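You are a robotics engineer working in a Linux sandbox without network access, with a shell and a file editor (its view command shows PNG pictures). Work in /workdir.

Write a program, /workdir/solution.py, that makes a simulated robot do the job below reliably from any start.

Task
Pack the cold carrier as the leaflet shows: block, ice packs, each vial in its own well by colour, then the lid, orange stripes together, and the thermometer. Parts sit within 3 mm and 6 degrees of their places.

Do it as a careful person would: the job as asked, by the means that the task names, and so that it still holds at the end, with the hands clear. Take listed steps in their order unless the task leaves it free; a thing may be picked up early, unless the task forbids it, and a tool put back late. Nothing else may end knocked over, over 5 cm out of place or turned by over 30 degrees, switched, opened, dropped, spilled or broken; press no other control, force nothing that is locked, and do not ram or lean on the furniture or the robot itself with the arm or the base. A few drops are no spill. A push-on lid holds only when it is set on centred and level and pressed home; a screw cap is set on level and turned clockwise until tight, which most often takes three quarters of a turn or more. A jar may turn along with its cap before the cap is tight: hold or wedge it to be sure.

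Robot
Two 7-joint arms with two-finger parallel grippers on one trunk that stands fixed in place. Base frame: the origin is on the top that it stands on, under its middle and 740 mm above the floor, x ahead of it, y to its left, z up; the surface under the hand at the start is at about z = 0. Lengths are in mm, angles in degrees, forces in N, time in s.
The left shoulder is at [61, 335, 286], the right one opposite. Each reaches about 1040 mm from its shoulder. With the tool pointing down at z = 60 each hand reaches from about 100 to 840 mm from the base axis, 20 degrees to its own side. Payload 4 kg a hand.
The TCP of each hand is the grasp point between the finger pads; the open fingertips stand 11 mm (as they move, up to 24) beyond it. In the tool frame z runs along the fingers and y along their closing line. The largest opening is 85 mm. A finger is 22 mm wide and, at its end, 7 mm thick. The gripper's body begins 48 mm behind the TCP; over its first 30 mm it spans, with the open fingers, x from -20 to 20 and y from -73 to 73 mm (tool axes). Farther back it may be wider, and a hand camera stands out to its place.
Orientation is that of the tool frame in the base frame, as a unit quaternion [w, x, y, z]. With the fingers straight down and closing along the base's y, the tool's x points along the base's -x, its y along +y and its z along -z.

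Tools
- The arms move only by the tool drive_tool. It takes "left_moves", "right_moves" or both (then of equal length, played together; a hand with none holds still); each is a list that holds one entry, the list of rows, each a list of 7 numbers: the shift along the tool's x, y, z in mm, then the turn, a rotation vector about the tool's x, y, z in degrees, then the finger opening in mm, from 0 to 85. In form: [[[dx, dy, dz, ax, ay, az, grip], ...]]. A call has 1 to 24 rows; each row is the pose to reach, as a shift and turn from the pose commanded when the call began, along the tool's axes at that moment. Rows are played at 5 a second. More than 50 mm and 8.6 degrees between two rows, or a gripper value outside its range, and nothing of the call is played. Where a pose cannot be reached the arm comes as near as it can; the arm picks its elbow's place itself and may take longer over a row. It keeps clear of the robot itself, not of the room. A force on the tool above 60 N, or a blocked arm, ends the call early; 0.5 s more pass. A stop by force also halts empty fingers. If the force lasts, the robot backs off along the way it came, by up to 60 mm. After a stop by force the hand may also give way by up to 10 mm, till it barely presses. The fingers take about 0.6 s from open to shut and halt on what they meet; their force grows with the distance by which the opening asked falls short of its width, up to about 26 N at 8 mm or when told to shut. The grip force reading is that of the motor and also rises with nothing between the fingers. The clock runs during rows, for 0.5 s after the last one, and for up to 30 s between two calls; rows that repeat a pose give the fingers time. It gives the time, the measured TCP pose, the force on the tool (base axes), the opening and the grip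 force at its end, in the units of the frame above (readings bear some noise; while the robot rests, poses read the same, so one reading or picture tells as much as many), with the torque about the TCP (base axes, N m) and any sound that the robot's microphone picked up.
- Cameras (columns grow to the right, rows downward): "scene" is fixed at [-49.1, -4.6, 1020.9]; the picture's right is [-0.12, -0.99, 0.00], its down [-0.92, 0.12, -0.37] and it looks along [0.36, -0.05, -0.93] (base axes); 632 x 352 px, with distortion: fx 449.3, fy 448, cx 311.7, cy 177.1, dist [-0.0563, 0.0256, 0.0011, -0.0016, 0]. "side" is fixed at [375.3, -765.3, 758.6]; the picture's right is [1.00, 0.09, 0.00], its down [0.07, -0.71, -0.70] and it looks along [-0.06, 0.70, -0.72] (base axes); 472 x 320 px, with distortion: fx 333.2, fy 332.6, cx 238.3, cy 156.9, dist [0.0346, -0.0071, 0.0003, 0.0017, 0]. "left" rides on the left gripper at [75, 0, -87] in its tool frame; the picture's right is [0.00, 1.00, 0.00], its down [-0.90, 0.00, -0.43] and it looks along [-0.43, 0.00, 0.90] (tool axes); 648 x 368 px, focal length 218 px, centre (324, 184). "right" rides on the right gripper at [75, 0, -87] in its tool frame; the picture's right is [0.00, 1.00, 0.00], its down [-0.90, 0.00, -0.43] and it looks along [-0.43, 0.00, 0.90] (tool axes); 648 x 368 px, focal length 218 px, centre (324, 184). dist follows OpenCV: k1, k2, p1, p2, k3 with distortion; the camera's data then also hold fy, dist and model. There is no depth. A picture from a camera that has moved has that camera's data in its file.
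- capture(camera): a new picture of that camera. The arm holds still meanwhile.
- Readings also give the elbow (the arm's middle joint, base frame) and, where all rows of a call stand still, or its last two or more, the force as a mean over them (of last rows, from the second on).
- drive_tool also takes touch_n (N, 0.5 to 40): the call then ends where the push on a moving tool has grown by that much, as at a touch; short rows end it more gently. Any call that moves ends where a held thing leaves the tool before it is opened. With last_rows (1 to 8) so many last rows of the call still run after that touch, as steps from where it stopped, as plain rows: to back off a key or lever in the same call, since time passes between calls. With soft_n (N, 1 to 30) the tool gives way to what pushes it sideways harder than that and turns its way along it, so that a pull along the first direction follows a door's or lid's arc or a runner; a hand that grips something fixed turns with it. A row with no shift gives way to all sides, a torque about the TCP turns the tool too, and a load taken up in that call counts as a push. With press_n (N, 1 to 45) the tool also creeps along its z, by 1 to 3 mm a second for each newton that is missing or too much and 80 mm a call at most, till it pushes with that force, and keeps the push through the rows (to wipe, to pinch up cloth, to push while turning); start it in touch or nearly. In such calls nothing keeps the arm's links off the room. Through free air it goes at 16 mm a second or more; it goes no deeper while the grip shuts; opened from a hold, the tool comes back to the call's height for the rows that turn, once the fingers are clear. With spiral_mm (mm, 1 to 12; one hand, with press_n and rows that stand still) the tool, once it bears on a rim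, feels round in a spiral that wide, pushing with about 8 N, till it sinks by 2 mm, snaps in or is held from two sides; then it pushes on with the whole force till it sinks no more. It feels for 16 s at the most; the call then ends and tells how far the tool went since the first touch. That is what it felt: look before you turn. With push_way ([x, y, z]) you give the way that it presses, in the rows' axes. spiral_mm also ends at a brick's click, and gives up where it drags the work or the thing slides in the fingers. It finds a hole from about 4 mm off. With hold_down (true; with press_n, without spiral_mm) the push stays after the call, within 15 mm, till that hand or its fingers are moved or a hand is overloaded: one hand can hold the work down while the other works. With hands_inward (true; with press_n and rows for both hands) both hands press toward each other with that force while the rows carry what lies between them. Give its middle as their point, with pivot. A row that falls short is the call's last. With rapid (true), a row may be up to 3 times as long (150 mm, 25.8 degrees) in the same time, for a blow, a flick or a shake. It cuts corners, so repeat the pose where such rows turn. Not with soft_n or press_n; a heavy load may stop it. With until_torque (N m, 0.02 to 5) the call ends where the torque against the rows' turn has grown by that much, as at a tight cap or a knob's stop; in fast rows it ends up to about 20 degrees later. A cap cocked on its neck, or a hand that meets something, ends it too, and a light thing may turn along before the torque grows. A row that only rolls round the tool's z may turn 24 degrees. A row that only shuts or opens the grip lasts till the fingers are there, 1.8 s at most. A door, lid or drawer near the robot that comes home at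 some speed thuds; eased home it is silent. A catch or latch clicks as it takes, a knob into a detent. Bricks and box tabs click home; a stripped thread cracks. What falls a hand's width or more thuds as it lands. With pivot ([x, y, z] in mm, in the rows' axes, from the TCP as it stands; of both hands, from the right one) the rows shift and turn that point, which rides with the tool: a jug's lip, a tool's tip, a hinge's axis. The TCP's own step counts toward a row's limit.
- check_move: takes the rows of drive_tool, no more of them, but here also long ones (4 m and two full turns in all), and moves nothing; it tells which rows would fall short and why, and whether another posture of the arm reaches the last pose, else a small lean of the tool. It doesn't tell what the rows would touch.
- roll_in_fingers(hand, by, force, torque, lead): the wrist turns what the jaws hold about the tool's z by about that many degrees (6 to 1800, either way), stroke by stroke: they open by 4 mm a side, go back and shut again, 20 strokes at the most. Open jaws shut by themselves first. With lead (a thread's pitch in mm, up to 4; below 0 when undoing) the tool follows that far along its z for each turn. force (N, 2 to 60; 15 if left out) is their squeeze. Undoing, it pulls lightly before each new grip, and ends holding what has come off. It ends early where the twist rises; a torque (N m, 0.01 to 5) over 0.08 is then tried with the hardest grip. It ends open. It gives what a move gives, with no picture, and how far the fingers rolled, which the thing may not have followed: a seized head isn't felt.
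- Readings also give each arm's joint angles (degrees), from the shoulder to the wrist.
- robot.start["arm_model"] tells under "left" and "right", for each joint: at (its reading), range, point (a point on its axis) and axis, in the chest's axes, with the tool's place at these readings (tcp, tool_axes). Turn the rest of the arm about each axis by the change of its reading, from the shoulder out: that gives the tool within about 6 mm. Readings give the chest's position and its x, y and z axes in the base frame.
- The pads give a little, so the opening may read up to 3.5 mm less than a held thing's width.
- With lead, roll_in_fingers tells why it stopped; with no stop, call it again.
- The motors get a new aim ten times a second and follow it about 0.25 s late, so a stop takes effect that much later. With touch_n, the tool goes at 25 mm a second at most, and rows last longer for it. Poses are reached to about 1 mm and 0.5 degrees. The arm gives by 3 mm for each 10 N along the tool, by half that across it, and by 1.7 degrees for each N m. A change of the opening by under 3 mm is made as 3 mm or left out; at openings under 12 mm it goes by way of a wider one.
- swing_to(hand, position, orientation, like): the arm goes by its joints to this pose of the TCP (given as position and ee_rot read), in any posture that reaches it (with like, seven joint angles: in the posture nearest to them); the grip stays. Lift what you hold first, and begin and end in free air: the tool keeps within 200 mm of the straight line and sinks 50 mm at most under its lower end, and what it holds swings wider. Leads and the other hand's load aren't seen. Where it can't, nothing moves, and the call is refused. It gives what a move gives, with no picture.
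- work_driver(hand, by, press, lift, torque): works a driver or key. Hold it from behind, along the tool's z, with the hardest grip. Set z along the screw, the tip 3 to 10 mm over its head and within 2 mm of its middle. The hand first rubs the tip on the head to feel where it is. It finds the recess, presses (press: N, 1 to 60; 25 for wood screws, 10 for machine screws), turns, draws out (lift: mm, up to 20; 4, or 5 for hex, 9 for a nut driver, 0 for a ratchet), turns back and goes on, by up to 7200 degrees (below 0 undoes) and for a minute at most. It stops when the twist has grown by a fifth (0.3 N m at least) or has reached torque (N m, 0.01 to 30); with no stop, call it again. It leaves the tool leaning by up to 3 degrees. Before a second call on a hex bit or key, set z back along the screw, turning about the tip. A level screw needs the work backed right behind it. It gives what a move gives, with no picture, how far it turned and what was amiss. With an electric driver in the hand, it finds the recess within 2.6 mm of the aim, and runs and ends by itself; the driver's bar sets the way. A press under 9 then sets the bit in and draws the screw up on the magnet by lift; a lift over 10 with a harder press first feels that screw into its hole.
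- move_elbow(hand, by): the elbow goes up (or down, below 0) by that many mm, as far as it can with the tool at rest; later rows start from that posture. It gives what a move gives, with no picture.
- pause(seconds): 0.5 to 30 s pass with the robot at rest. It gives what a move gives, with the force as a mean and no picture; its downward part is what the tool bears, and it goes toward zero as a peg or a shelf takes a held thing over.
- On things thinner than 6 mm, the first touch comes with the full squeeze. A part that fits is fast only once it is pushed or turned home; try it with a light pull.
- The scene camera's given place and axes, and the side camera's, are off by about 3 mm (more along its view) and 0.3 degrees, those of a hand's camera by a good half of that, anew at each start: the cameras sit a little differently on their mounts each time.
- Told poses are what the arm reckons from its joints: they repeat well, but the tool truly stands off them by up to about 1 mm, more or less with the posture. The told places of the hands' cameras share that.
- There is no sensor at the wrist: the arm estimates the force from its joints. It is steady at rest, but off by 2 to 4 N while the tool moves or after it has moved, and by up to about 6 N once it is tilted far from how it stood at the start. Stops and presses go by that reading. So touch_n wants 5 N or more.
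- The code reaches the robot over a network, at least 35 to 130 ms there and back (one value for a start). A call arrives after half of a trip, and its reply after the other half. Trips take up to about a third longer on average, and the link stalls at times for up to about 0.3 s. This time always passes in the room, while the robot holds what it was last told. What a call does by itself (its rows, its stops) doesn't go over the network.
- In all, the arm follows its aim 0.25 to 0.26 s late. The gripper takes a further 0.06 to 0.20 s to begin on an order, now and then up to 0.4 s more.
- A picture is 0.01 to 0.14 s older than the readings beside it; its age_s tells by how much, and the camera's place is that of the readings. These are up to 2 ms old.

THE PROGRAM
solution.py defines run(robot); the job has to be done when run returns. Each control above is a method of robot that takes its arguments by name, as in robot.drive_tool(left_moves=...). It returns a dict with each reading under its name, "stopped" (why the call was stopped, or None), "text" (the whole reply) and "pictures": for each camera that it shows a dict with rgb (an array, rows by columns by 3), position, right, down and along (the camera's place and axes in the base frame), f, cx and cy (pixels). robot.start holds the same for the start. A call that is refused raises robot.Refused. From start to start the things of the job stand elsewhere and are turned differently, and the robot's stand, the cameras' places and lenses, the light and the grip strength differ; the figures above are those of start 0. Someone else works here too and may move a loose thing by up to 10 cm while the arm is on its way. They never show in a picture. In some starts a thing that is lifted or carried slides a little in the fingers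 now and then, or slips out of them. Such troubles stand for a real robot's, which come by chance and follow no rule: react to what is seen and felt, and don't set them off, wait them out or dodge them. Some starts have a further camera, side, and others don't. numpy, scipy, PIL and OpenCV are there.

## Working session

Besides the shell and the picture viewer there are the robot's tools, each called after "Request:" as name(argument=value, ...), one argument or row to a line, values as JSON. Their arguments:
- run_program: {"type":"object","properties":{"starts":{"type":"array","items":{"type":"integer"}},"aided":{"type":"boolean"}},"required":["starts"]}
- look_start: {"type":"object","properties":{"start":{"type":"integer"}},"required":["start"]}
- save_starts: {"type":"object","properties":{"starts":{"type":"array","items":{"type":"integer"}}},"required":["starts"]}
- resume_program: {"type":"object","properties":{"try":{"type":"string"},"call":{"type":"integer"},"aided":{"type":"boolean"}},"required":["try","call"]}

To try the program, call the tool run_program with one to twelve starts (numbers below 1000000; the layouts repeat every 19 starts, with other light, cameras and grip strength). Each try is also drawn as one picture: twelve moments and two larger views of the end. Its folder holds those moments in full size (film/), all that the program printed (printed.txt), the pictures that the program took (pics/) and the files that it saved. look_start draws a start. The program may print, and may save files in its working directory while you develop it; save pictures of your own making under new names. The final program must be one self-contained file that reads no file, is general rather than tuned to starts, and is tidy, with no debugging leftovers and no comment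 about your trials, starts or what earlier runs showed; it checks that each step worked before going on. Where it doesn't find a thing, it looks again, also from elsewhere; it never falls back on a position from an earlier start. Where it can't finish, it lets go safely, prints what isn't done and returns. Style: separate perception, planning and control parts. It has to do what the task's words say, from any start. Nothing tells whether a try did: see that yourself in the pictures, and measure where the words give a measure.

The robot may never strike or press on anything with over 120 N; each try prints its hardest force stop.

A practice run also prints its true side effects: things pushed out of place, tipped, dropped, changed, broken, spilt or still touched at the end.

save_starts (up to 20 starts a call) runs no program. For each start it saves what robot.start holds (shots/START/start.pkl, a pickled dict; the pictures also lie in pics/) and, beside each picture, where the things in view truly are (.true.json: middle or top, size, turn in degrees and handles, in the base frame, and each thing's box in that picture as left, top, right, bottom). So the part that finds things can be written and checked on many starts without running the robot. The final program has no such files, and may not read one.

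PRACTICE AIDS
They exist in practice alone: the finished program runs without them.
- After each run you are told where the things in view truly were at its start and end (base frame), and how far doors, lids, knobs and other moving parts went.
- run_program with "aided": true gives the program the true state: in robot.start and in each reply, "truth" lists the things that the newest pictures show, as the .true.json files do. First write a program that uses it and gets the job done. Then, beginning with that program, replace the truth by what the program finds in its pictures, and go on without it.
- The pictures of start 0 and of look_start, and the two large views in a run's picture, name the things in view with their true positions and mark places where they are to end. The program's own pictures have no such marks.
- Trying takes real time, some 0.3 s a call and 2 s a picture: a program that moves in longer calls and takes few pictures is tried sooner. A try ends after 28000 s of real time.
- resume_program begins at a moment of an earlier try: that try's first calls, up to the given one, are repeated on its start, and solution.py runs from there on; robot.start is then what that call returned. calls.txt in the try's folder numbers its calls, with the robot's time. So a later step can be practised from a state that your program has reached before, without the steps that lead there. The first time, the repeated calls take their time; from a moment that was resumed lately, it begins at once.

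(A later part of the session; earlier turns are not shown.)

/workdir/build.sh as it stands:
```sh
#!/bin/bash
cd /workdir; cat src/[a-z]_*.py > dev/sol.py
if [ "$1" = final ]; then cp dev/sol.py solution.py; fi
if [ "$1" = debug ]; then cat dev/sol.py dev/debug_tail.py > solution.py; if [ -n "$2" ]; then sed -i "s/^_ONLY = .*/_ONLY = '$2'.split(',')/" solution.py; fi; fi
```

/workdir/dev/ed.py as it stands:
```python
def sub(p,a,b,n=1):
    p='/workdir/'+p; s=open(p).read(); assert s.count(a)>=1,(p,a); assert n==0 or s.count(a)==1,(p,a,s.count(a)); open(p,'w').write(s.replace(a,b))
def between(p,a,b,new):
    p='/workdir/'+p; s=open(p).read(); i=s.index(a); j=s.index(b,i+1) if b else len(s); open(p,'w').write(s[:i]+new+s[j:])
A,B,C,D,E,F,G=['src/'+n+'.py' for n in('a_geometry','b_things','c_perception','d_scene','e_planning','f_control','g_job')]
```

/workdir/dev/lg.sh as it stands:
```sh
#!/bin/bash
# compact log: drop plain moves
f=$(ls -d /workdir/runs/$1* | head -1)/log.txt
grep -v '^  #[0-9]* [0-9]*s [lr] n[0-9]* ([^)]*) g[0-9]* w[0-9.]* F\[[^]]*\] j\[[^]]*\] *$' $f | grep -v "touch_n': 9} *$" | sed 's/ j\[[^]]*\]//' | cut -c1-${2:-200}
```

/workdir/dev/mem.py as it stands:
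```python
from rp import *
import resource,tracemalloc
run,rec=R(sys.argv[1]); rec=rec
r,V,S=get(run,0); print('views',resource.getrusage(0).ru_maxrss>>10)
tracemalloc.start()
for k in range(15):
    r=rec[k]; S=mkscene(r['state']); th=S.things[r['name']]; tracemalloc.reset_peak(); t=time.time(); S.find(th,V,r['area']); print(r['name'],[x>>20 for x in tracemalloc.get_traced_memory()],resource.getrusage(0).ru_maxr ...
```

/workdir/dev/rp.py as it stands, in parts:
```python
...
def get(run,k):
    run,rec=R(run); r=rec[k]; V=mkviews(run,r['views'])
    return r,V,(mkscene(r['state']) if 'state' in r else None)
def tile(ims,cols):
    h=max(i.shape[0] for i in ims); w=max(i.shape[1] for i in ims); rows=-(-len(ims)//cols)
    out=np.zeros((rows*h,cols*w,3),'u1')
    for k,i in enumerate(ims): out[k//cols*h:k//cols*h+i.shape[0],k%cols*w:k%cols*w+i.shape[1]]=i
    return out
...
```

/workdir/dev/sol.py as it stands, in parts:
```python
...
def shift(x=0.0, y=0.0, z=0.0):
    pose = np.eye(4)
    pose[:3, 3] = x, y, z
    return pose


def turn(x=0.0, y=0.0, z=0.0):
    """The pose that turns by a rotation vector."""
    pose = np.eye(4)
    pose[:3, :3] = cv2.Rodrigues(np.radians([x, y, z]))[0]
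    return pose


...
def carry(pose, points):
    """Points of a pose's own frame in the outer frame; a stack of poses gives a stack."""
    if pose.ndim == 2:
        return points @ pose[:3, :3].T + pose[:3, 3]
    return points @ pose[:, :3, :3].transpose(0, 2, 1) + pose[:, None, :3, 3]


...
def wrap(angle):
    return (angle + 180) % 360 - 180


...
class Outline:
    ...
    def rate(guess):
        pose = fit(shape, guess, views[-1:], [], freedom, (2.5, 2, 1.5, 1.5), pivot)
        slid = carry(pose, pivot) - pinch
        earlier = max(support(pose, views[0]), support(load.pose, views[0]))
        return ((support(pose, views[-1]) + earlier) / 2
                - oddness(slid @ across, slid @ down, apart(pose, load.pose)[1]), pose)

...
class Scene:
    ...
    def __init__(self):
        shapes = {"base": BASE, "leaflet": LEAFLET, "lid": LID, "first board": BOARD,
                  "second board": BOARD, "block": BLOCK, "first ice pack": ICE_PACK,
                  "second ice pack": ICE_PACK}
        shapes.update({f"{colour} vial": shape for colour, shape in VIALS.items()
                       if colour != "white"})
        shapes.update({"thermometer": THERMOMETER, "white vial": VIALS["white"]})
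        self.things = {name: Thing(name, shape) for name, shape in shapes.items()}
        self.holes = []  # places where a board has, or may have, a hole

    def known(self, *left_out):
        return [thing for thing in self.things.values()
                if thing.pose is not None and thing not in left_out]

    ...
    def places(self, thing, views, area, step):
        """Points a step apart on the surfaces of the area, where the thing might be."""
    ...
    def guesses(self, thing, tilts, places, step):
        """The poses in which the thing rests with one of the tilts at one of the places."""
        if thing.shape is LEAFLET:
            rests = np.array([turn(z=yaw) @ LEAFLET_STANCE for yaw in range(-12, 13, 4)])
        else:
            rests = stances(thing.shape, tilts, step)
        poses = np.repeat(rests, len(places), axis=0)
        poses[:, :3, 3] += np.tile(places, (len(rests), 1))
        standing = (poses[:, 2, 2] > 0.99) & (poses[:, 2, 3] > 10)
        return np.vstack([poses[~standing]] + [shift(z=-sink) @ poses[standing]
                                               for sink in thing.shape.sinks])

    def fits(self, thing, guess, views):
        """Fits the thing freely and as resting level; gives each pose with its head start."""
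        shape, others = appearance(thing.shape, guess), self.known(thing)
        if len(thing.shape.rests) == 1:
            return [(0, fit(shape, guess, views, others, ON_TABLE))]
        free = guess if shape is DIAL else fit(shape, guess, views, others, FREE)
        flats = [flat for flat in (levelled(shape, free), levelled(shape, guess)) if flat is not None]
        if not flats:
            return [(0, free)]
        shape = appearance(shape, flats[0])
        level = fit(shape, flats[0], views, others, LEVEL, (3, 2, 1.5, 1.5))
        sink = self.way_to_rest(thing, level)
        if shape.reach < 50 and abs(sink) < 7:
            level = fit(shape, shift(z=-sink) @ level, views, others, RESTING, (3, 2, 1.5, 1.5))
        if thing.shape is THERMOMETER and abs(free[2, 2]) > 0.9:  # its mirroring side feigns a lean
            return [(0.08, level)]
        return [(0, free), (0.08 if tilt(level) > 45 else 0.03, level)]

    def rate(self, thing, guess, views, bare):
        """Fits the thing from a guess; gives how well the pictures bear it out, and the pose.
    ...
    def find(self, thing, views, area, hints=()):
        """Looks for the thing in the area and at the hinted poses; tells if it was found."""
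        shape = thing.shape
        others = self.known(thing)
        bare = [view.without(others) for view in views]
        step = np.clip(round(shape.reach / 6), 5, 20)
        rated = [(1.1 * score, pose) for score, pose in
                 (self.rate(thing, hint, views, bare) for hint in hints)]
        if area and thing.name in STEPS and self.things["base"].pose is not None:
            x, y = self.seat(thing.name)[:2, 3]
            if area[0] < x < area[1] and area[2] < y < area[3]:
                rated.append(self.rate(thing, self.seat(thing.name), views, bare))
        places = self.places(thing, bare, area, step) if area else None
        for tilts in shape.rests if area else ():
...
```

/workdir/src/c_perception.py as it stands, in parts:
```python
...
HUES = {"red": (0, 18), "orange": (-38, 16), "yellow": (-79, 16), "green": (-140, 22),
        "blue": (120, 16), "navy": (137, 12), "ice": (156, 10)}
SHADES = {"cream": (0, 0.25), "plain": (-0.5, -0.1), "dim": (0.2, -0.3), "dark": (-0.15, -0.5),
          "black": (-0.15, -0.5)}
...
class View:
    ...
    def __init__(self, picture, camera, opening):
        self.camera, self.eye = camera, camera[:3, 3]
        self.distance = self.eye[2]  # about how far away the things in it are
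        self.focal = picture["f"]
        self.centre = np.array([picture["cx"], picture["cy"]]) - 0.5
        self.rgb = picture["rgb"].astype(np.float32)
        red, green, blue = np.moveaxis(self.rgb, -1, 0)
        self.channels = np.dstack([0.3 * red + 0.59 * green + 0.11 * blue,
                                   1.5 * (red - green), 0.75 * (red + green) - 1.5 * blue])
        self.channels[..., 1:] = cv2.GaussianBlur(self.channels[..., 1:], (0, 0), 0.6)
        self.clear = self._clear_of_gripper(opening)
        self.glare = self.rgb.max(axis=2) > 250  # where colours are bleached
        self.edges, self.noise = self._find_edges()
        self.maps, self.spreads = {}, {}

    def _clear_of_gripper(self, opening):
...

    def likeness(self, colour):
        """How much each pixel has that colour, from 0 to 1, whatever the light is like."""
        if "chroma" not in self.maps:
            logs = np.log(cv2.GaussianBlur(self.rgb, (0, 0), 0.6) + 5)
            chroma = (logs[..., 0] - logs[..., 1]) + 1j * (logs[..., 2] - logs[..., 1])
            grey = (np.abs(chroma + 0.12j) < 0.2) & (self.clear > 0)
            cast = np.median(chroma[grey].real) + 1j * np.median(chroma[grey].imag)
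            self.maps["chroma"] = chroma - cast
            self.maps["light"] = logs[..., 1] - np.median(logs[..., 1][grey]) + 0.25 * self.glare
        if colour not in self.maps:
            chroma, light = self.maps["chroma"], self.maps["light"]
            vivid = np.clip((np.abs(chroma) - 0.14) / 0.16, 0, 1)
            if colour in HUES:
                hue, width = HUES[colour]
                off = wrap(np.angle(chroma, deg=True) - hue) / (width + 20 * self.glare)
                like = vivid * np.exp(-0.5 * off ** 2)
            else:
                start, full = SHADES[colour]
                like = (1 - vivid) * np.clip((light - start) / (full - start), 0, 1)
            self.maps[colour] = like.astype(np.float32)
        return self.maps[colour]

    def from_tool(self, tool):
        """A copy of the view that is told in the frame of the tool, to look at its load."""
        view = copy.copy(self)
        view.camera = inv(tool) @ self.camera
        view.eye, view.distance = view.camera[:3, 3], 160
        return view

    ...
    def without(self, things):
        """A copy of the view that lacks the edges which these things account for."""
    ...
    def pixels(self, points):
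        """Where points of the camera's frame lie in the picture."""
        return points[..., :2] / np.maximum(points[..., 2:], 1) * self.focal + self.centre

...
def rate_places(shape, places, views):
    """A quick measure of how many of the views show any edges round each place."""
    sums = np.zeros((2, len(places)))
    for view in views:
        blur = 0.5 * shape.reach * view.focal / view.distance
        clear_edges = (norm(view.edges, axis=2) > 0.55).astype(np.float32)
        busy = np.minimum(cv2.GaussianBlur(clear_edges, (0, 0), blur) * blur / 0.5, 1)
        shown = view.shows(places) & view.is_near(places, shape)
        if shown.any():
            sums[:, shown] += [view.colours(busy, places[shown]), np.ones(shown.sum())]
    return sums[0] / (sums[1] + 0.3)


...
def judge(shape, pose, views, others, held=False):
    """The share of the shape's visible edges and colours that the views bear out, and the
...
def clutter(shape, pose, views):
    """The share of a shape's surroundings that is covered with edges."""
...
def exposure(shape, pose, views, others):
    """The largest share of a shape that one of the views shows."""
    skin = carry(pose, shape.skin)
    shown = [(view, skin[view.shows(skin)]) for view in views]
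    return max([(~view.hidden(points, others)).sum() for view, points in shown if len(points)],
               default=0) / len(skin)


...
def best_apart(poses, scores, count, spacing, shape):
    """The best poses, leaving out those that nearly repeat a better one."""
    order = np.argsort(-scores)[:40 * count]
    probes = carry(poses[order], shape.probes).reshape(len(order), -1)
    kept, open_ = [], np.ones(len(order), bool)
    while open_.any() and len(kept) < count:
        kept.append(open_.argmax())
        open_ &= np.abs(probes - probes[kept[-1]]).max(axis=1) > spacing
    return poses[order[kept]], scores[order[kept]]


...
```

```bash
cd /workdir/dev && export OMP_NUM_THREADS=1 OPENBLAS_NUM_THREADS=1; cat > e1.py <<'E'
from ed import *
between(C,'''    def likeness(self, colour):''','''    def from_tool(self, tool):''','''    def _find_tones(self):
        """Each pixel's colour, as a complex number, and its lightness, against those of grey."""
        logs = np.log(cv2.GaussianBlur(self.rgb, (0, 0), 0.6) + 5)
        chroma = (logs[..., 0] - logs[..., 1]) + 1j * (logs[..., 2] - logs[..., 1])
        grey = (np.abs(chroma + 0.12j) < 0.2) & (self.clear > 0)
        grey |= not grey.any()
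        cast = np.median(chroma[grey].real) + 1j * np.median(chroma[grey].imag)
        light = logs[..., 1] - np.median(logs[..., 1][grey]) + 0.25 * self.glare
        return chroma - cast, light.astype(np.float32)

    def likeness(self, colour):
        """How much each pixel has that colour, from 0 to 1, whatever the light is like."""
        if colour not in self.maps:
            vivid = np.clip((np.abs(self.chroma) - 0.14) / 0.16, 0, 1)
            if colour in HUES:
                hue, width = HUES[colour]
                off = wrap(np.angle(self.chroma, deg=True) - hue) / (width + 20 * self.glare)
                like = vivid * np.exp(-0.5 * off ** 2)
            else:
                start, full = SHADES[colour]
                like = (1 - vivid) * np.clip((self.light - start) / (full - start), 0, 1)
            self.maps[colour] = like.astype(np.float32)
        return self.maps[colour]

''')
sub(C,'''        self.maps, self.spreads = {}, {}
''','''        self.chroma, self.light = self._find_tones()
        self.maps, self.spreads = {}, {}
''')
sub(D,'''        bare = [view.without(others) for view in views]
        step = np.clip''','''        for view in views:
            view.maps.clear()
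        bare = [view.without(others) for view in views]
        step = np.clip''')
between(D,'''        poses = np.repeat(rests, len(places), axis=0)''','''    def fits(self''','''        stacks = []
        for rest, sink in itertools.product(rests, (*thing.shape.sinks, None)):
            standing = (places[:, 2] + rest[2, 3] > 10) & (rest[2, 2] > 0.99)
            chosen = places[~standing] if sink is None else places[standing] - [0, 0, sink]
            stacks.append(np.tile(rest.astype(np.float32), (len(chosen), 1, 1)))
            stacks[-1][:, :3, 3] += chosen
        return np.vstack(stacks)

''')
sub(C,'''    return poses[order[kept]], scores[order[kept]]''','''    return poses[order[kept]].astype(float), scores[order[kept]]''')
E
python e1.py; cd ..; ./build.sh; cd dev; python mem.py 024_start104; echo; python - <<'E'
from rp import *
import cProfile,pstats
r,V,S=get('024_start104',14); th=S.things['white vial']
pr=cProfile.Profile(); pr.enable(); print(S.find(th,V,r['area']), th.middle); pr.disable()
pstats.Stats(pr).sort_stats('cumtime').print_stats(12)
E
```

```text
views 336
base [43, 165] 483 2.2s; leaflet [33, 168] 483 1.4s; lid [55, 178] 498 2.6s; first board [33, 173] 498 3.0s; second board [33, 161] 498 2.6s; block [44, 152] 498 4.0s; first ice pack [33, 136] 498 3.9s; second ice pack [33, 130] 498 3.6s; green vial [33, 99] 498 2.0s; red vial [33, 99] 498 2.1s; yellow vial [33, 92] 498 1.6s; black vial [33, 133] 498 10.0s; blue vial [33, 171] 513 24.9s; thermometer [22, 118] 513 6.1s; white vial [33, 173] 513 27.3s; 
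True [ 138.88600644 -346.32416562   25.74095583]
         7749911 function calls (7749906 primitive calls) in 14.797 seconds

   Ordered by: cumulative time
   List reduced from 286 to 12 due to restriction <12>

   ncalls  tottime  percall  cumtime  percall filename:lineno(function)
        1    0.001    0.001   14.796   14.796 /workdir/dev/sol.py:1063(find)
       43    0.002    0.000    9.891    0.230 /workdir/dev/sol.py:1025(rate)
       43    0.001    0.000    6.576    0.153 /workdir/dev/sol.py:1007(fits)
       98    0.226    0.002    6.552    0.067 /workdir/dev/sol.py:645(fit)
     3725    0.176    0.000    5.543    0.001 /workdir/dev/sol.py:446(hidden)
   107273    2.243    0.000    5.069    0.000 /workdir/dev/sol.py:125(hides)
     6934    1.626    0.000    4.852    0.001 /workdir/dev/sol.py:489(project)
        3    0.013    0.004    4.579    1.526 /workdir/dev/sol.py:699(search)
     2615    0.015    0.000    4.458    0.002 /workdir/dev/sol.py:515(hidden)
       27    0.045    0.002    3.393    0.126 /workdir/dev/sol.py:558(rate_edges)
  1073523    2.918    0.000    2.918    0.000 {method 'reduce' of 'numpy.ufunc' objects}
    41244    1.211    0.000    2.595    0.000 /workdir/dev/sol.py:106(flank)
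```

```bash
cd /workdir/dev && export OMP_NUM_THREADS=1 OPENBLAS_NUM_THREADS=1; (time python mock.py "[0]" "range(59,68)" 2>&1 | tail -12) > /tmp/m1.txt 2>&1 & (time python mock.py "[0]" "range(68,78)" 2>&1 | tail -12) > /tmp/m2.txt 2>&1; wait; cut -c1-200 /tmp/m1.txt /tmp/m2.txt; cd ..; ./build.sh debug
```

```text
59 2 seed 0 ok calls 221 rows 1502 pics 83 swings 0 22s
60 3 seed 0 ok calls 226 rows 1555 pics 83 swings 0 20s
61 4 seed 0 ok calls 202 rows 1356 pics 77 swings 0 5s
62 5 seed 0 ok calls 200 rows 1297 pics 77 swings 0 6s
63 6 seed 0 ok calls 200 rows 1282 pics 77 swings 0 6s
64 7 seed 0 ok calls 201 rows 1300 pics 77 swings 0 5s
65 8 seed 0 ok calls 198 rows 1276 pics 77 swings 0 6s
66 9 seed 0 ok calls 231 rows 1677 pics 82 swings 0 16s
67 10 seed 0 ok calls 225 rows 1533 pics 83 swings 0 16s

real	1m42.192s
user	1m40.037s
sys	0m0.454s
68 11 seed 0 ok calls 225 rows 1487 pics 83 swings 0 15s
69 12 seed 0 ok calls 199 rows 1302 pics 77 swings 0 6s
70 13 seed 0 ok calls 206 rows 1352 pics 80 swings 0 6s
71 14 seed 0 ok calls 203 rows 1360 pics 77 swings 0 6s
72 15 seed 0 ok calls 200 rows 1278 pics 77 swings 0 6s
73 16 seed 0 ok calls 226 rows 1541 pics 83 swings 0 21s
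74 17 seed 0 ok calls 202 rows 1323 pics 77 swings 0 5s
75 18 seed 0 ok calls 222 rows 1487 pics 83 swings 0 18s
76 0 seed 0 ok calls 200 rows 1307 pics 77 swings 0 6s
77 1 seed 0 ok calls 197 rows 1247 pics 77 swings 0 6s

real	1m35.067s
user	1m33.127s
sys	0m0.323s
```

Request:
run_program(
  starts=[101,104,106,107,108,111],
  aided=true,
)

```text
start 101: the program ran to its end; ended at 557 s after 404 calls; force stops 0; side effects: none; picture: runs/025_start101/film.png
truly, at the start (base frame, mm): cold carrier base middle [413.0, -72.0, 26.0], turned 5.0 degrees; cold block middle [448.0, -246.0, 37.0], turned 69.0 degrees; cold carrier lid middle [472.0, 213.0, 63.0], turned -89.0 degrees; frozen vial middle [362.0, -233.0, 29.0], turned -90.0 degrees; frozen vial middle [362.0, -308.0, 29.0], turned -90.0 degrees; frozen vial middle [362.0, -383.0, 29.0], turned -90.0 degrees; frozen vial middle [297.0, -233.0, 29.0], turned -90.0 degrees; frozen vial middle [297.0, -308.0, 29.0], turned -90.0 degrees; frozen vial middle [320.0, -448.0, 25.0], turned -157.0 degrees; ice pack middle [302.0, 257.0, 37.0], turned -89.0 degrees; ice pack middle [304.0, 157.0, 37.0], turned -89.0 degrees; dial thermometer middle [462.0, -383.0, 28.0], turned -90.0 degrees; vial board middle [387.0, -308.0, 19.0], turned -90.0 degrees; ice pack board middle [383.0, 208.0, 8.0], turned -89.0 degrees; cold carrier leaflet middle [646.0, -33.0, 133.0], turned -90.0 degrees; teal t-shirt middle [404.0, 480.0, 49.0], its own corners (two of the hem, then the upper outer ends) [[413.0, 387.0, 10.0], [385.0, 490.0, 7.0], [534.0, 399.0, 17.0], [344.0, 412.0, 6.0]], the middle of its top edge [436.0, 589.0, 10.0], 12% lying open
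truly, at the end (base frame, mm): cold carrier base middle [413.0, -72.0, 26.0], turned 5.0 degrees; cold block middle [413.0, -72.0, 45.0], turned 5.0 degrees; cold carrier lid middle [414.0, -73.0, 89.0], turned 5.0 degrees; frozen vial middle [414.0, -85.0, 65.0], turned -68.0 degrees; frozen vial middle [448.0, -82.0, 65.0], turned -50.0 degrees; frozen vial middle [378.0, -60.0, 65.0], turned -52.0 degrees; frozen vial middle [412.0, -57.0, 65.0], turned -83.0 degrees; frozen vial middle [446.0, -54.0, 65.0], turned -64.0 degrees; frozen vial middle [381.0, -88.0, 65.0], turned -75.0 degrees; ice pack middle [482.0, -66.0, 49.0], turned 5.0 degrees; ice pack middle [345.0, -77.0, 49.0], turned -175.0 degrees; dial thermometer middle [467.0, -34.0, 102.0], turned 4.0 degrees; teal t-shirt middle [404.0, 480.0, 49.0], its own corners (two of the hem, then the upper outer ends) [[413.0, 387.0, 10.0], [385.0, 490.0, 7.0], [534.0, 399.0, 17.0], [344.0, 412.0, 6.0]], the middle of its top edge [436.0, 589.0, 10.0], 12% lying open; laundry basket middle [427.0, 488.0, 43.0], turned 0.0 degrees; vial board middle [387.0, -308.0, 19.0], turned -90.0 degrees
Trying again: the second ice pack has slipped.
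The carrier is packed.
calls 404 time 556.6 cpu 78

start 104: the program ran to its end; ended at 638 s after 466 calls; force stops 0; side effects: none; picture: runs/025_start104/film.png
truly, at the start (base frame, mm): cold carrier base middle [189.0, -48.0, 26.0], turned 46.0 degrees; cold block middle [376.0, -215.0, 37.0], turned 12.0 degrees; cold carrier lid middle [367.0, 237.0, 63.0], turned 0.0 degrees; frozen vial middle [262.0, -233.0, 29.0], turned -90.0 degrees; frozen vial middle [262.0, -308.0, 29.0], turned -90.0 degrees; frozen vial middle [262.0, -383.0, 29.0], turned -90.0 degrees; frozen vial middle [197.0, -233.0, 29.0], turned -90.0 degrees; frozen vial middle [139.0, -347.0, 25.0], turned 113.0 degrees; frozen vial middle [225.0, -474.0, 25.0], turned -148.0 degrees; ice pack middle [207.0, 258.0, 37.0], turned -90.0 degrees; ice pack middle [207.0, 158.0, 37.0], turned -90.0 degrees; dial thermometer middle [483.0, -307.0, 24.0], turned 48.0 degrees; cold carrier leaflet middle [544.0, -50.0, 133.0], turned -90.0 degrees; vial board middle [287.0, -308.0, 19.0], turned -90.0 degrees; ice pack board middle [287.0, 208.0, 8.0], turned -90.0 degrees
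truly, at the end (base frame, mm): cold carrier base middle [189.0, -48.0, 26.0], turned 46.0 degrees; cold block middle [188.0, -48.0, 45.0], turned 46.0 degrees; cold carrier lid middle [189.0, -48.0, 89.0], turned 46.0 degrees; frozen vial middle [197.0, -57.0, 65.0], turned -10.0 degrees; frozen vial middle [221.0, -32.0, 65.0], turned -5.0 degrees; frozen vial middle [154.0, -62.0, 65.0], turned -18.0 degrees; frozen vial middle [178.0, -38.0, 65.0], turned -96.0 degrees; frozen vial middle [201.0, -14.0, 65.0], turned -176.0 degrees; frozen vial middle [174.0, -81.0, 65.0], turned 20.0 degrees; ice pack middle [236.0, 0.0, 49.0], turned -134.0 degrees; ice pack middle [142.0, -96.0, 49.0], turned -135.0 degrees; dial thermometer middle [204.0, 16.0, 102.0], turned 46.0 degrees; teal t-shirt middle [304.0, 480.0, 49.0], its own corners (two of the hem, then the upper outer ends) [[313.0, 387.0, 10.0], [285.0, 490.0, 7.0], [434.0, 399.0, 17.0], [244.0, 412.0, 6.0]], the middle of its top edge [336.0, 589.0, 10.0], 12% lying open; laundry basket middle [327.0, 488.0, 43.0], turned 0.0 degrees; vial board middle [287.0, -308.0, 19.0], turned -90.0 degrees
Trying again: the first ice pack can't be put in the way it is held.
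Trying again: the thermometer is not where it was.
The carrier is packed.
calls 466 time 637.7 cpu 103

start 106: the program ran to its end; ended at 537 s after 392 calls; force stops 0; side effects: none; picture: runs/025_start106/film.png
truly, at the start (base frame, mm): cold carrier base middle [373.0, -60.0, 26.0], turned -158.0 degrees; cold block middle [436.0, -237.0, 37.0], turned 85.0 degrees; cold carrier lid middle [422.0, 223.0, 63.0], turned -99.0 degrees; frozen vial middle [362.0, -233.0, 29.0], turned -90.0 degrees; frozen vial middle [362.0, -308.0, 29.0], turned -90.0 degrees; frozen vial middle [373.0, -456.0, 25.0], turned -86.0 degrees; frozen vial middle [297.0, -233.0, 29.0], turned -90.0 degrees; frozen vial middle [238.0, -320.0, 25.0], turned -66.0 degrees; frozen vial middle [297.0, -383.0, 29.0], turned -90.0 degrees; ice pack middle [297.0, 237.0, 37.0], turned -85.0 degrees; ice pack middle [305.0, 137.0, 37.0], turned -85.0 degrees; dial thermometer middle [524.0, -449.0, 16.0], turned -97.0 degrees; vial board middle [387.0, -308.0, 19.0], turned -90.0 degrees; cold carrier leaflet middle [644.0, -50.0, 133.0], turned -90.0 degrees; ice pack board middle [381.0, 194.0, 8.0], turned -85.0 degrees
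truly, at the end (base frame, mm): cold carrier base middle [373.0, -60.0, 26.0], turned -158.0 degrees; cold block middle [373.0, -60.0, 45.0], turned 22.0 degrees; cold carrier lid middle [373.0, -59.0, 89.0], turned -158.0 degrees; frozen vial middle [369.0, -47.0, 65.0], turned -68.0 degrees; frozen vial middle [337.0, -59.0, 65.0], turned -31.0 degrees; frozen vial middle [411.0, -60.0, 65.0], turned -12.0 degrees; frozen vial middle [379.0, -72.0, 65.0], turned -71.0 degrees; frozen vial middle [347.0, -85.0, 65.0], turned -38.0 degrees; frozen vial middle [400.0, -34.0, 65.0], turned 0.0 degrees; ice pack middle [310.0, -85.0, 49.0], turned -158.0 degrees; ice pack middle [436.0, -33.0, 49.0], turned -158.0 degrees; dial thermometer middle [334.0, -111.0, 102.0], turned -160.0 degrees; teal t-shirt middle [404.0, 480.0, 49.0], its own corners (two of the hem, then the upper outer ends) [[413.0, 387.0, 10.0], [385.0, 490.0, 7.0], [534.0, 399.0, 17.0], [344.0, 412.0, 6.0]], the middle of its top edge [436.0, 589.0, 10.0], 12% lying open; laundry basket middle [427.0, 488.0, 43.0], turned 0.0 degrees; vial board middle [387.0, -308.0, 19.0], turned -90.0 degrees
The carrier is packed.
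calls 392 time 536.7 cpu 91

start 107: the program ran to its end; ended at 496 s after 397 calls; force stops 0; side effects: none; picture: runs/025_start107/film.png
truly, at the start (base frame, mm): cold carrier base middle [428.0, 188.0, 26.0], turned 177.0 degrees; cold block middle [443.0, -26.0, 37.0], turned 15.0 degrees; cold carrier lid middle [526.0, 439.0, 63.0], turned -3.0 degrees; frozen vial middle [362.0, -33.0, 29.0], turned -90.0 degrees; frozen vial middle [362.0, -108.0, 29.0], turned -90.0 degrees; frozen vial middle [350.0, -260.0, 25.0], turned 141.0 degrees; frozen vial middle [297.0, -33.0, 29.0], turned -90.0 degrees; frozen vial middle [297.0, -108.0, 29.0], turned -90.0 degrees; frozen vial middle [297.0, -183.0, 29.0], turned -90.0 degrees; ice pack middle [307.0, 458.0, 37.0], turned -90.0 degrees; ice pack middle [307.0, 358.0, 37.0], turned -90.0 degrees; dial thermometer middle [530.0, -194.0, 19.0], turned -53.0 degrees; teal t-shirt middle [404.0, 680.0, 49.0], its own corners (two of the hem, then the upper outer ends) [[413.0, 587.0, 10.0], [385.0, 690.0, 7.0], [534.0, 599.0, 17.0], [344.0, 612.0, 6.0]], the middle of its top edge [436.0, 789.0, 10.0], 12% lying open; laundry basket middle [427.0, 688.0, 43.0], turned 0.0 degrees; ice pack board middle [387.0, 408.0, 8.0], turned -90.0 degrees; vial board middle [387.0, -108.0, 19.0], turned -90.0 degrees
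truly, at the end (base frame, mm): cold carrier base middle [428.0, 188.0, 26.0], turned 177.0 degrees; cold block middle [429.0, 188.0, 45.0], turned -3.0 degrees; cold carrier lid middle [427.0, 187.0, 89.0], turned 177.0 degrees; frozen vial middle [431.0, 202.0, 65.0], turned -76.0 degrees; frozen vial middle [396.0, 204.0, 65.0], turned -63.0 degrees; frozen vial middle [463.0, 172.0, 65.0], turned 179.0 degrees; frozen vial middle [429.0, 174.0, 65.0], turned -56.0 degrees; frozen vial middle [395.0, 176.0, 65.0], turned -63.0 degrees; frozen vial middle [464.0, 200.0, 65.0], turned -58.0 degrees; ice pack middle [497.0, 183.0, 49.0], turned -3.0 degrees; ice pack middle [361.0, 192.0, 49.0], turned 176.0 degrees; dial thermometer middle [370.0, 157.0, 102.0], turned -179.0 degrees; teal t-shirt middle [404.0, 680.0, 49.0], its own corners (two of the hem, then the upper outer ends) [[413.0, 587.0, 10.0], [385.0, 690.0, 7.0], [534.0, 599.0, 17.0], [344.0, 612.0, 6.0]], the middle of its top edge [436.0, 789.0, 10.0], 12% lying open; laundry basket middle [427.0, 688.0, 43.0], turned 0.0 degrees; ice pack board middle [387.0, 408.0, 8.0], turned -90.0 degrees
Trying again: the first ice pack has slipped.
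The carrier is packed.
calls 397 time 495.9 cpu 80

start 108: the program ran to its end; ended at 474 s after 368 calls; force stops 0; side effects: none; picture: runs/025_start108/film.png
truly, at the start (base frame, mm): cold carrier base middle [335.0, -64.0, 26.0], turned 174.0 degrees; cold block middle [462.0, -268.0, 37.0], turned -90.0 degrees; cold carrier lid middle [441.0, 210.0, 63.0], turned -88.0 degrees; frozen vial middle [362.0, -233.0, 29.0], turned -90.0 degrees; frozen vial middle [362.0, -308.0, 29.0], turned -90.0 degrees; frozen vial middle [356.0, -471.0, 25.0], turned 39.0 degrees; frozen vial middle [297.0, -233.0, 29.0], turned -90.0 degrees; frozen vial middle [297.0, -308.0, 29.0], turned -90.0 degrees; frozen vial middle [177.0, -431.0, 25.0], turned 128.0 degrees; ice pack middle [299.0, 255.0, 37.0], turned -88.0 degrees; ice pack middle [303.0, 155.0, 37.0], turned -88.0 degrees; dial thermometer middle [462.0, -383.0, 28.0], turned -90.0 degrees; vial board middle [387.0, -308.0, 19.0], turned -90.0 degrees; cold carrier leaflet middle [644.0, -50.0, 133.0], turned -90.0 degrees; ice pack board middle [381.0, 208.0, 8.0], turned -88.0 degrees
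truly, at the end (base frame, mm): cold carrier base middle [335.0, -65.0, 26.0], turned 174.0 degrees; cold block middle [336.0, -64.0, 45.0], turned -7.0 degrees; cold carrier lid middle [336.0, -66.0, 89.0], turned 174.0 degrees; frozen vial middle [337.0, -51.0, 65.0], turned -63.0 degrees; frozen vial middle [303.0, -47.0, 65.0], turned -44.0 degrees; frozen vial middle [368.0, -82.0, 65.0], turned 79.0 degrees; frozen vial middle [334.0, -78.0, 65.0], turned -63.0 degrees; frozen vial middle [301.0, -74.0, 65.0], turned -92.0 degrees; frozen vial middle [371.0, -54.0, 65.0], turned -114.0 degrees; ice pack middle [268.0, -57.0, 49.0], turned 174.0 degrees; ice pack middle [403.0, -72.0, 49.0], turned 174.0 degrees; dial thermometer middle [277.0, -93.0, 102.0], turned 171.0 degrees; teal t-shirt middle [404.0, 480.0, 49.0], its own corners (two of the hem, then the upper outer ends) [[413.0, 387.0, 10.0], [385.0, 490.0, 7.0], [534.0, 399.0, 17.0], [344.0, 412.0, 6.0]], the middle of its top edge [436.0, 589.0, 10.0], 12% lying open; laundry basket middle [427.0, 488.0, 43.0], turned 0.0 degrees; vial board middle [387.0, -308.0, 19.0], turned -90.0 degrees
The carrier is packed.
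calls 368 time 473.9 cpu 68

start 111: the program ran to its end; ended at 620 s after 427 calls; force stops 0; side effects: none; picture: runs/025_start111/film.png
truly, at the start (base frame, mm): cold carrier base middle [395.0, -67.0, 26.0], turned -4.0 degrees; cold block middle [468.0, -281.0, 37.0], turned -76.0 degrees; cold carrier lid middle [447.0, 208.0, 63.0], turned -90.0 degrees; frozen vial middle [353.0, -227.0, 29.0], turned -90.0 degrees; frozen vial middle [353.0, -302.0, 29.0], turned -90.0 degrees; frozen vial middle [353.0, -377.0, 29.0], turned -90.0 degrees; frozen vial middle [288.0, -227.0, 29.0], turned -90.0 degrees; frozen vial middle [288.0, -302.0, 29.0], turned -90.0 degrees; frozen vial middle [330.0, -447.0, 25.0], turned 141.0 degrees; ice pack middle [307.0, 258.0, 37.0], turned -90.0 degrees; ice pack middle [307.0, 158.0, 37.0], turned -90.0 degrees; dial thermometer middle [567.0, -433.0, 24.0], turned 55.0 degrees; cold carrier leaflet middle [644.0, -50.0, 133.0], turned -90.0 degrees; ice pack board middle [387.0, 208.0, 8.0], turned -90.0 degrees; vial board middle [378.0, -302.0, 19.0], turned -90.0 degrees
truly, at the end (base frame, mm): cold carrier base middle [395.0, -67.0, 26.0], turned -4.0 degrees; cold block middle [396.0, -66.0, 45.0], turned -4.0 degrees; cold carrier lid middle [396.0, -66.0, 89.0], turned -4.0 degrees; frozen vial middle [395.0, -80.0, 65.0], turned -71.0 degrees; frozen vial middle [430.0, -82.0, 65.0], turned -42.0 degrees; frozen vial middle [364.0, -49.0, 65.0], turned -55.0 degrees; frozen vial middle [398.0, -52.0, 65.0], turned -73.0 degrees; frozen vial middle [432.0, -54.0, 65.0], turned -76.0 degrees; frozen vial middle [361.0, -77.0, 65.0], turned -115.0 degrees; ice pack middle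 [463.0, -71.0, 49.0], turned 176.0 degrees; ice pack middle [328.0, -62.0, 49.0], turned 176.0 degrees; dial thermometer middle [455.0, -36.0, 102.0], turned -5.0 degrees; teal t-shirt middle [404.0, 480.0, 49.0], its own corners (two of the hem, then the upper outer ends) [[413.0, 387.0, 10.0], [385.0, 490.0, 7.0], [534.0, 399.0, 17.0], [344.0, 412.0, 6.0]], the middle of its top edge [436.0, 589.0, 10.0], 12% lying open; laundry basket middle [427.0, 488.0, 43.0], turned 0.0 degrees; vial board middle [378.0, -302.0, 19.0], turned -90.0 degrees
Trying again: the thermometer has slipped.
The carrier is packed.
calls 427 time 619.5 cpu 102
```

```bash
cd /workdir/dev; ./lg.sh 025_start107 170 | tail -16; echo; ./lg.sh 025_start104 170 | grep -n -B7 -A12 "can't be put"; ./lg.sh 025_start104 170 | grep -B3 -A8 "is not where"
```

```text
load[69] kept 0.45 slid 0.47 foot moved [-6.1 -0.1  0.4] turn [-0.  -8.3 -0. ] [368.5,155.9,161.9 t8.3 y176.6] err(-2.5,-0.1,-0.1) true t2 y177.0 0.1s
find[70] lid ok 0.72/0.21 hint 0.72 [428.3,187.4,88.7 t0.0 y176.6] err(0.3,0.4,-0.3) true t0 y177.0  0.9s
   place (368.1,156.3,138.6 l8 y-170)
  #380 470s r n5 (368.1,157.3,186.6 l8 y-170) g0 w31.6 F[0, 0, -1] {'touch_n': 7}
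  #381 472s r n5 (367.8,156.8,176.9 l8 y-170) g0 w31.6 F[0, 0, -1] {'touch_n': 7}
  #382 473s r n18 (368.0,156.8,170.9 l8 y-170) g0 w31.6 F[0, -2, 2] {'touch_n': 7} STOP row 4 (right hand): touch
  #384 476s r n18 (364.3,154.7,170.6 l9 y-170) g0 w31.6 F[1, -1, 0] {'touch_n': 7} STOP row 6 (right hand): touch
  #386 479s r n18 (371.6,157.5,170.9 l8 y-170) g0 w31.6 F[-1, -2, 1] {'touch_n': 7} STOP row 6 (right hand): touch
  #388 482s r n18 (361.3,155.9,157.5 l9 y-170) g0 w31.6 F[0, 0, 0] {'touch_n': 7} STOP row 10 (right hand): touch
  #389 484s r n6 (362.4,156.1,155.7 l9 y-170) g0 w31.6 F[0, -3, 11] {'press_n': 12}
== let_go right 
== verify right thermometer
find[71] lid ok 0.73/0.08 hint 0.73 [428.0,187.3,88.6 t0.1 y176.5] err(1.0,0.3,-0.4) true t0 y177.0  0.7s
find[72] thermometer NOT FOUND 0.11/0.00 hint 0.11 [365.1,155.6,124.0 t0.0 y176.7] err(-4.9,-1.4,22.0) true t0 y-179.0  0.1s
find[73] thermometer ok 0.60/0.47 hint 0.11 [370.1,156.6,102.7 t0.0 y179.6] err(0.1,-0.4,0.7) true t0 y-179.0 needle 3.1 0.9s
== leave 

33-== carry_out first ice pack
34-== inspect left first ice pack 
35-find[20] first ice pack ok 0.61/0.00 hint 0.61 [207.4,157.2,36.9 t0.0 y-89.7] err(0.4,-0.8,-0.1) true t0 y-90.0  0.7s
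36-== pick left first ice pack c41 pick(210.7,157.2,80.9 l10 y-180) place(143.6,-98.9,93.1 l10 y136) o40/32
37-== insert left first ice pack
38-load[21] kept 0.32 slid 0.33 foot moved [ 2.1 -0.2 -3.8] turn [ 0.   2.7 -0. ] [142.2,-97.1,112.3 t2.6 y-134.3] err(1.2,-2.1,3.3) true t1 y-135.0 0.1s
39-find[22] base ok 0.61/0.23 hint 0.61 [188.6,-48.3,25.9 t0.2 y45.9] err(-0.4,-0.3,-0.1) true t0 y46.0  0.7s
40:!! MISHAP the first ice pack can't be put in the way it is held
41-== recover 
42-== set_down left c16 pick(143.6,-98.6,214.7 l10 y136) place(363.9,19.8,74.4 l13 y180) o0/31
43-  #102 140s l n23 (364.2,20.3,89.0 l13 y-180) g0 w17.9 F[-1, -1, 3] {'touch_n': 6} STOP row 7 (left hand): touch
44-== let_go left 
45-== carry_out first ice pack
46-== inspect left first ice pack 
47-find[23] first ice pack ok 0.67/0.00 hint 0.67 [359.2,19.7,33.0 t0.0 y-89.9] err(0.2,-0.3,0.0) true t0 y-90.0  0.6s
48-== pick left first ice pack c21 pick(359.2,19.7,75.8 l0 y-180) place(141.5,-97.1,91.5 l0 y136) o40/32
49-== insert left first ice pack
50-load[24] kept 0.49 slid 0.48 foot moved [-1.1 -0.1  0. ] turn [-0.  -1.2 -0. ] [141.0,-96.4,110.2 t1.4 y-134.0] err(0.0,0.6,0.2) true t0 y-134.0 0.1s
51-find[25] base ok 0.60/0.31 hint 0.60 [188.7,-47.8,25.6 t0.2 y45.7] err(-0.3,0.2,-0.4) true t0 y46.0  0.7s
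52-   place (141.5,-96.8,91.0 l1 y136)
== carry_out thermometer
== inspect left thermometer 
find[69] thermometer NOT FOUND 0.28/0.23 hint 0.07 [371.8,-377.4,20.1 t0.0 y-0.5] err(-111.2,-70.4,-3.9) true t180 y48.0  2.6s
!! MISHAP the thermometer is not where it was
== recover 
== carry_out thermometer
== seek thermometer
  #382 500s l swing_to n1 (379.7,332.9,350.0 l0 y180) g0 w54.0 F[0, 0, 2] {'hand': 'left', 'position': [380.0, 333.0, 350.0], 'orientation': [0.0, 1.0, -6.123233995736766
find[70] thermometer ok 0.52/0.24 hint 0.00 [484.1,-307.1,24.2 t180.0 y-0.9] err(1.1,-0.1,0.2) true t180 y48.0  1.7s
== inspect right thermometer 
find[71] thermometer ok 0.48/0.21 hint 0.48 [482.8,-307.5,24.2 t180.0 y-0.8] err(-0.2,-0.5,0.2) true t180 y48.0  1.0s
== pick right thermometer c284 pick(482.6,-319.3,26.1 l45 y89) place(500.0,-481.8,26.6 l45 y-90) o54/46
```

```bash
cd /workdir/dev; ./lg.sh 025_start104 170 | grep -n "thermometer" | head -8;  grep -n -A6 "inspect left thermometer" ../runs/025_start104/log.txt | head -8 | cut -c1-170; for r in 025_start101 025_start107 025_start111; do ./lg.sh $r 170 | grep -B6 -A12 "slipped" | cut -c1-150; echo; done
```

```text
16:find[13] thermometer ok 0.43/0.23 hint 0.00 [483.7,-306.5,24.2 t180.0 y-10.7] err(0.7,0.5,0.2) true t180 y48.0  2.9s
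94:find[39] thermometer ok 0.45/0.31 hint 0.00 [495.2,-306.9,23.7 t90.0 y-0.4] err(12.2,0.1,-0.3) true t180 y48.0  1.8s
191:== carry_out thermometer
192:== inspect left thermometer 
193:find[69] thermometer NOT FOUND 0.28/0.23 hint 0.07 [371.8,-377.4,20.1 t0.0 y-0.5] err(-111.2,-70.4,-3.9) true t180 y48.0  2.6s
194:!! MISHAP the thermometer is not where it was
196:== carry_out thermometer
197:== seek thermometer
365:== inspect left thermometer 
366-  #374 487s l n17 (431.9,-351.3,143.4 l20 y150) g54 w54.0 F[-1, 0, 2] j[63, 64, -12, 33, 24, 68, -43] 
367-  #376 488s l n3 (466.4,-290.4,144.1 l20 y150) g54 w54.0 F[0, -2, 0] j[56, 56, -12, 50, 24, 58, -42] 
368-find[69] thermometer NOT FOUND 0.28/0.23 hint 0.07 [371.8,-377.4,20.1 t0.0 y-0.5] err(-111.2,-70.4,-3.9) true t180 y48.0  2.6s
369-!! MISHAP the thermometer is not where it was
370-== recover 
371-  #378 492s l n4 (466.0,-290.8,203.8 l20 y150) g54 w54.0 F[-1, -1, 1] j[56, 54, -15, 44, 25, 67, -40] 
--
== carry_out second ice pack
== inspect left second ice pack 
find[25] second ice pack ok 0.64/0.00 hint 0.64 [302.2,256.8,36.8 t0.0 y90.9] err(-0.8,-0.2,-0.2) true t0 y-89.0  0.6s
== pick left second ice pack c42 pick(305.6,256.9,80.8 l10 y-179) place(481.0,-69.2,92.9 l10 y95) o40/32
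== insert left second ice pack
  #119 169s l n21 (348.2,120.2,190.2 l8 y145) g0 w0.0 F[-2, -1, 0]  STOP row 10 (left hand): the held thing left the tool {'heard': 'thud'}
!! MISHAP the second ice pack has slipped
== recover 
== carry_out second ice pack
== seek second ice pack
find[26] second ice pack ok 0.63/0.29 hint 0.00 [323.4,177.0,24.7 t90.0 y102.8] err(-0.6,-2.0,-0.3) true t90 y-164.0  2.3s
== inspect left second ice pack 
find[27] second ice pack ok 0.63/0.25 hint 0.63 [323.4,175.6,28.4 t86.3 y21.9] err(-0.6,-3.4,3.4) true t90 y-164.0  0.6s
find[28] lid ok 0.71/0.16 hint 0.00 [477.7,213.3,62.6 t0.0 y-85.4] err(-0.3,-0.7,-0.4) true t0 y-86.0  0.6s
== pick left second ice pack c212 pick(320.2,206.6,43.2 l52 y79) place(233.0,20.0,65.0 l35 y180) o78/70
== set_down left c212 pick(320.2,206.6,43.2 l52 y79) place(233.0,20.0,65.0 l35 y180) o78/70
  #147 228s l n24 (233.9,19.1,63.7 l35 y180) g0 w57.6 F[-2, 0, 0] {'touch_n': 6} STOP row 12 (left hand): touch
== let_go left 
== carry_out second ice pack

== carry_out first ice pack
== inspect left first ice pack 
find[20] first ice pack ok 0.55/0.00 hint 0.55 [307.7,458.0,36.2 t0.0 y90.1] err(0.7,0.0,-0.8) true t0 y-90.0  0.6s
== pick left first ice pack c29 pick(307.7,458.0,78.9 l0 y-180) place(497.3,184.0,91.8 l0 y87) o40/32
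== insert left first ice pack
  #87 119s l n20 (307.2,457.5,173.2 l0 y180) g0 w0.0 F[0, 2, 0]  STOP row 4 (left hand): the held thing left the tool
!! MISHAP the first ice pack has slipped
== recover 
== carry_out first ice pack
== seek first ice pack
find[21] first ice pack ok 0.68/0.17 hint 0.00 [308.4,450.5,37.5 t16.2 y90.1] err(0.4,-0.5,-0.5) true t16 y-90.0  1.0s
== inspect left first ice pack 
find[22] first ice pack ok 0.63/0.21 hint 0.63 [308.1,450.5,37.4 t16.4 y89.9] err(0.1,-0.5,-0.6) true t16 y-90.0  0.6s
== pick left first ice pack c47 pick(311.8,438.1,79.6 l19 y-177) place(497.1,180.7,93.0 l10 y87) o40/32
== insert left first ice pack
load[23] kept 0.45 slid 0.45 foot moved [ 1.1 -0.  -0.5] turn [ 0.   0.7 -0. ] [496.5,185.0,110.4 t1.2 y176.7] err(0.5,0.0,0.4) true t1 y-3.0 0.1s
find[24] base ok 0.66/0.23 hint 0.66 [429.5,188.0,25.4 t0.1 y176.7] err(1.5,-0.0,-0.6) true t0 y177.0  0.6s
   place (497.5,187.7,91.8 l11 y-93)
  #117 151s l n6 (496.8,188.2,140.9 l11 y-93) g0 w17.9 F[-1, 0, 0] {'touch_n': 7}

== carry_out thermometer
== inspect right thermometer 
find[66] thermometer ok 0.50/0.21 hint 0.50 [567.5,-433.7,24.2 t180.0 y-13.4] err(0.5,-0.7,0.2) true t180 y55.0  0.9s
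== pick right thermometer c275 pick(556.2,-437.1,26.1 l45 y17) place(381.3,138.7,41.5 l45 y-45) o54/46
== set_down right c275 pick(556.2,-437.1,26.1 l45 y17) place(381.3,138.7,41.5 l45 y-45) o54/46
  #351 496s r n23 (531.8,-355.9,201.8 l36 y65) g0 w0.0 F[2, -1, 0]  STOP row 13 (right hand): the held thing left the tool {'heard': 'thud'}
!! MISHAP the thermometer has slipped
== recover 
== carry_out thermometer
== seek thermometer
find[67] thermometer ok 0.45/0.29 hint 0.00 [638.8,-326.5,15.5 t90.0 y112.9] err(-0.2,1.5,-0.5) true t90 y-155.0  2.3s
== inspect right thermometer 
find[68] thermometer ok 0.52/0.20 hint 0.52 [639.5,-326.7,14.8 t90.0 y-67.4] err(0.5,1.3,-1.2) true t90 y-155.0  0.9s
== pick right thermometer c209 pick(639.2,-345.7,43.1 l15 y23) place(500.0,-462.6,44.1 l0 y180) o34/26
== set_down right c209 pick(639.2,-345.7,43.1 l15 y23) place(500.0,-462.6,44.1 l0 y180) o34/26
  #375 545s r n23 (499.9,-462.5,46.8 l0 y180) g0 w14.0 F[2, -1, 0] {'touch_n': 6} STOP row 10 (right hand): touch
== let_go right 
== carry_out thermometer
== inspect right thermometer 
```

```bash
cd /workdir/dev; export OMP_NUM_THREADS=1 OPENBLAS_NUM_THREADS=1; cat > t1.py <<'E'
from rp import *
ims=[]
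for k in (39,69):
    r,V,S=get('025_start104',k)
    for v in V[:2]:
        im=v.rgb.astype('u1').copy()
        uv=v.pixels(carry(inv(v.camera),np.array([483,-307,24.]))); cv2.circle(im,tuple(int(a) for a in uv),40,(0,255,0),1)
        ims.append(im[:,:,::-1])
    th=S.things['thermometer']; O=S.known(th); bare=[v.without(O) for v in V]
    p=shift(483,-307,48.2)@turn(x=180)
    s,q=S.rate(th,p,V,bare); print(s,q[:3,3], np.round(judge(th.shape,q,bare,O),2), clutter(th.shape,q,bare), exposure(th.shape,q,V,O))
cv2.imwrite('/workdir/view/rp.png',tile(ims,2))
E
python t1.py
```

```text
0.34974015071911035 [ 483.60060414 -307.50198582   48.49297844] [3.0000e-01 1.0000e+00 4.4989e+02] 0.05263157894736842 1.0
0.5153526390978641 [ 483.51187671 -308.16623773   48.49901572] [  0.48   1.   284.38] 0.06273062730627306 1.0
```

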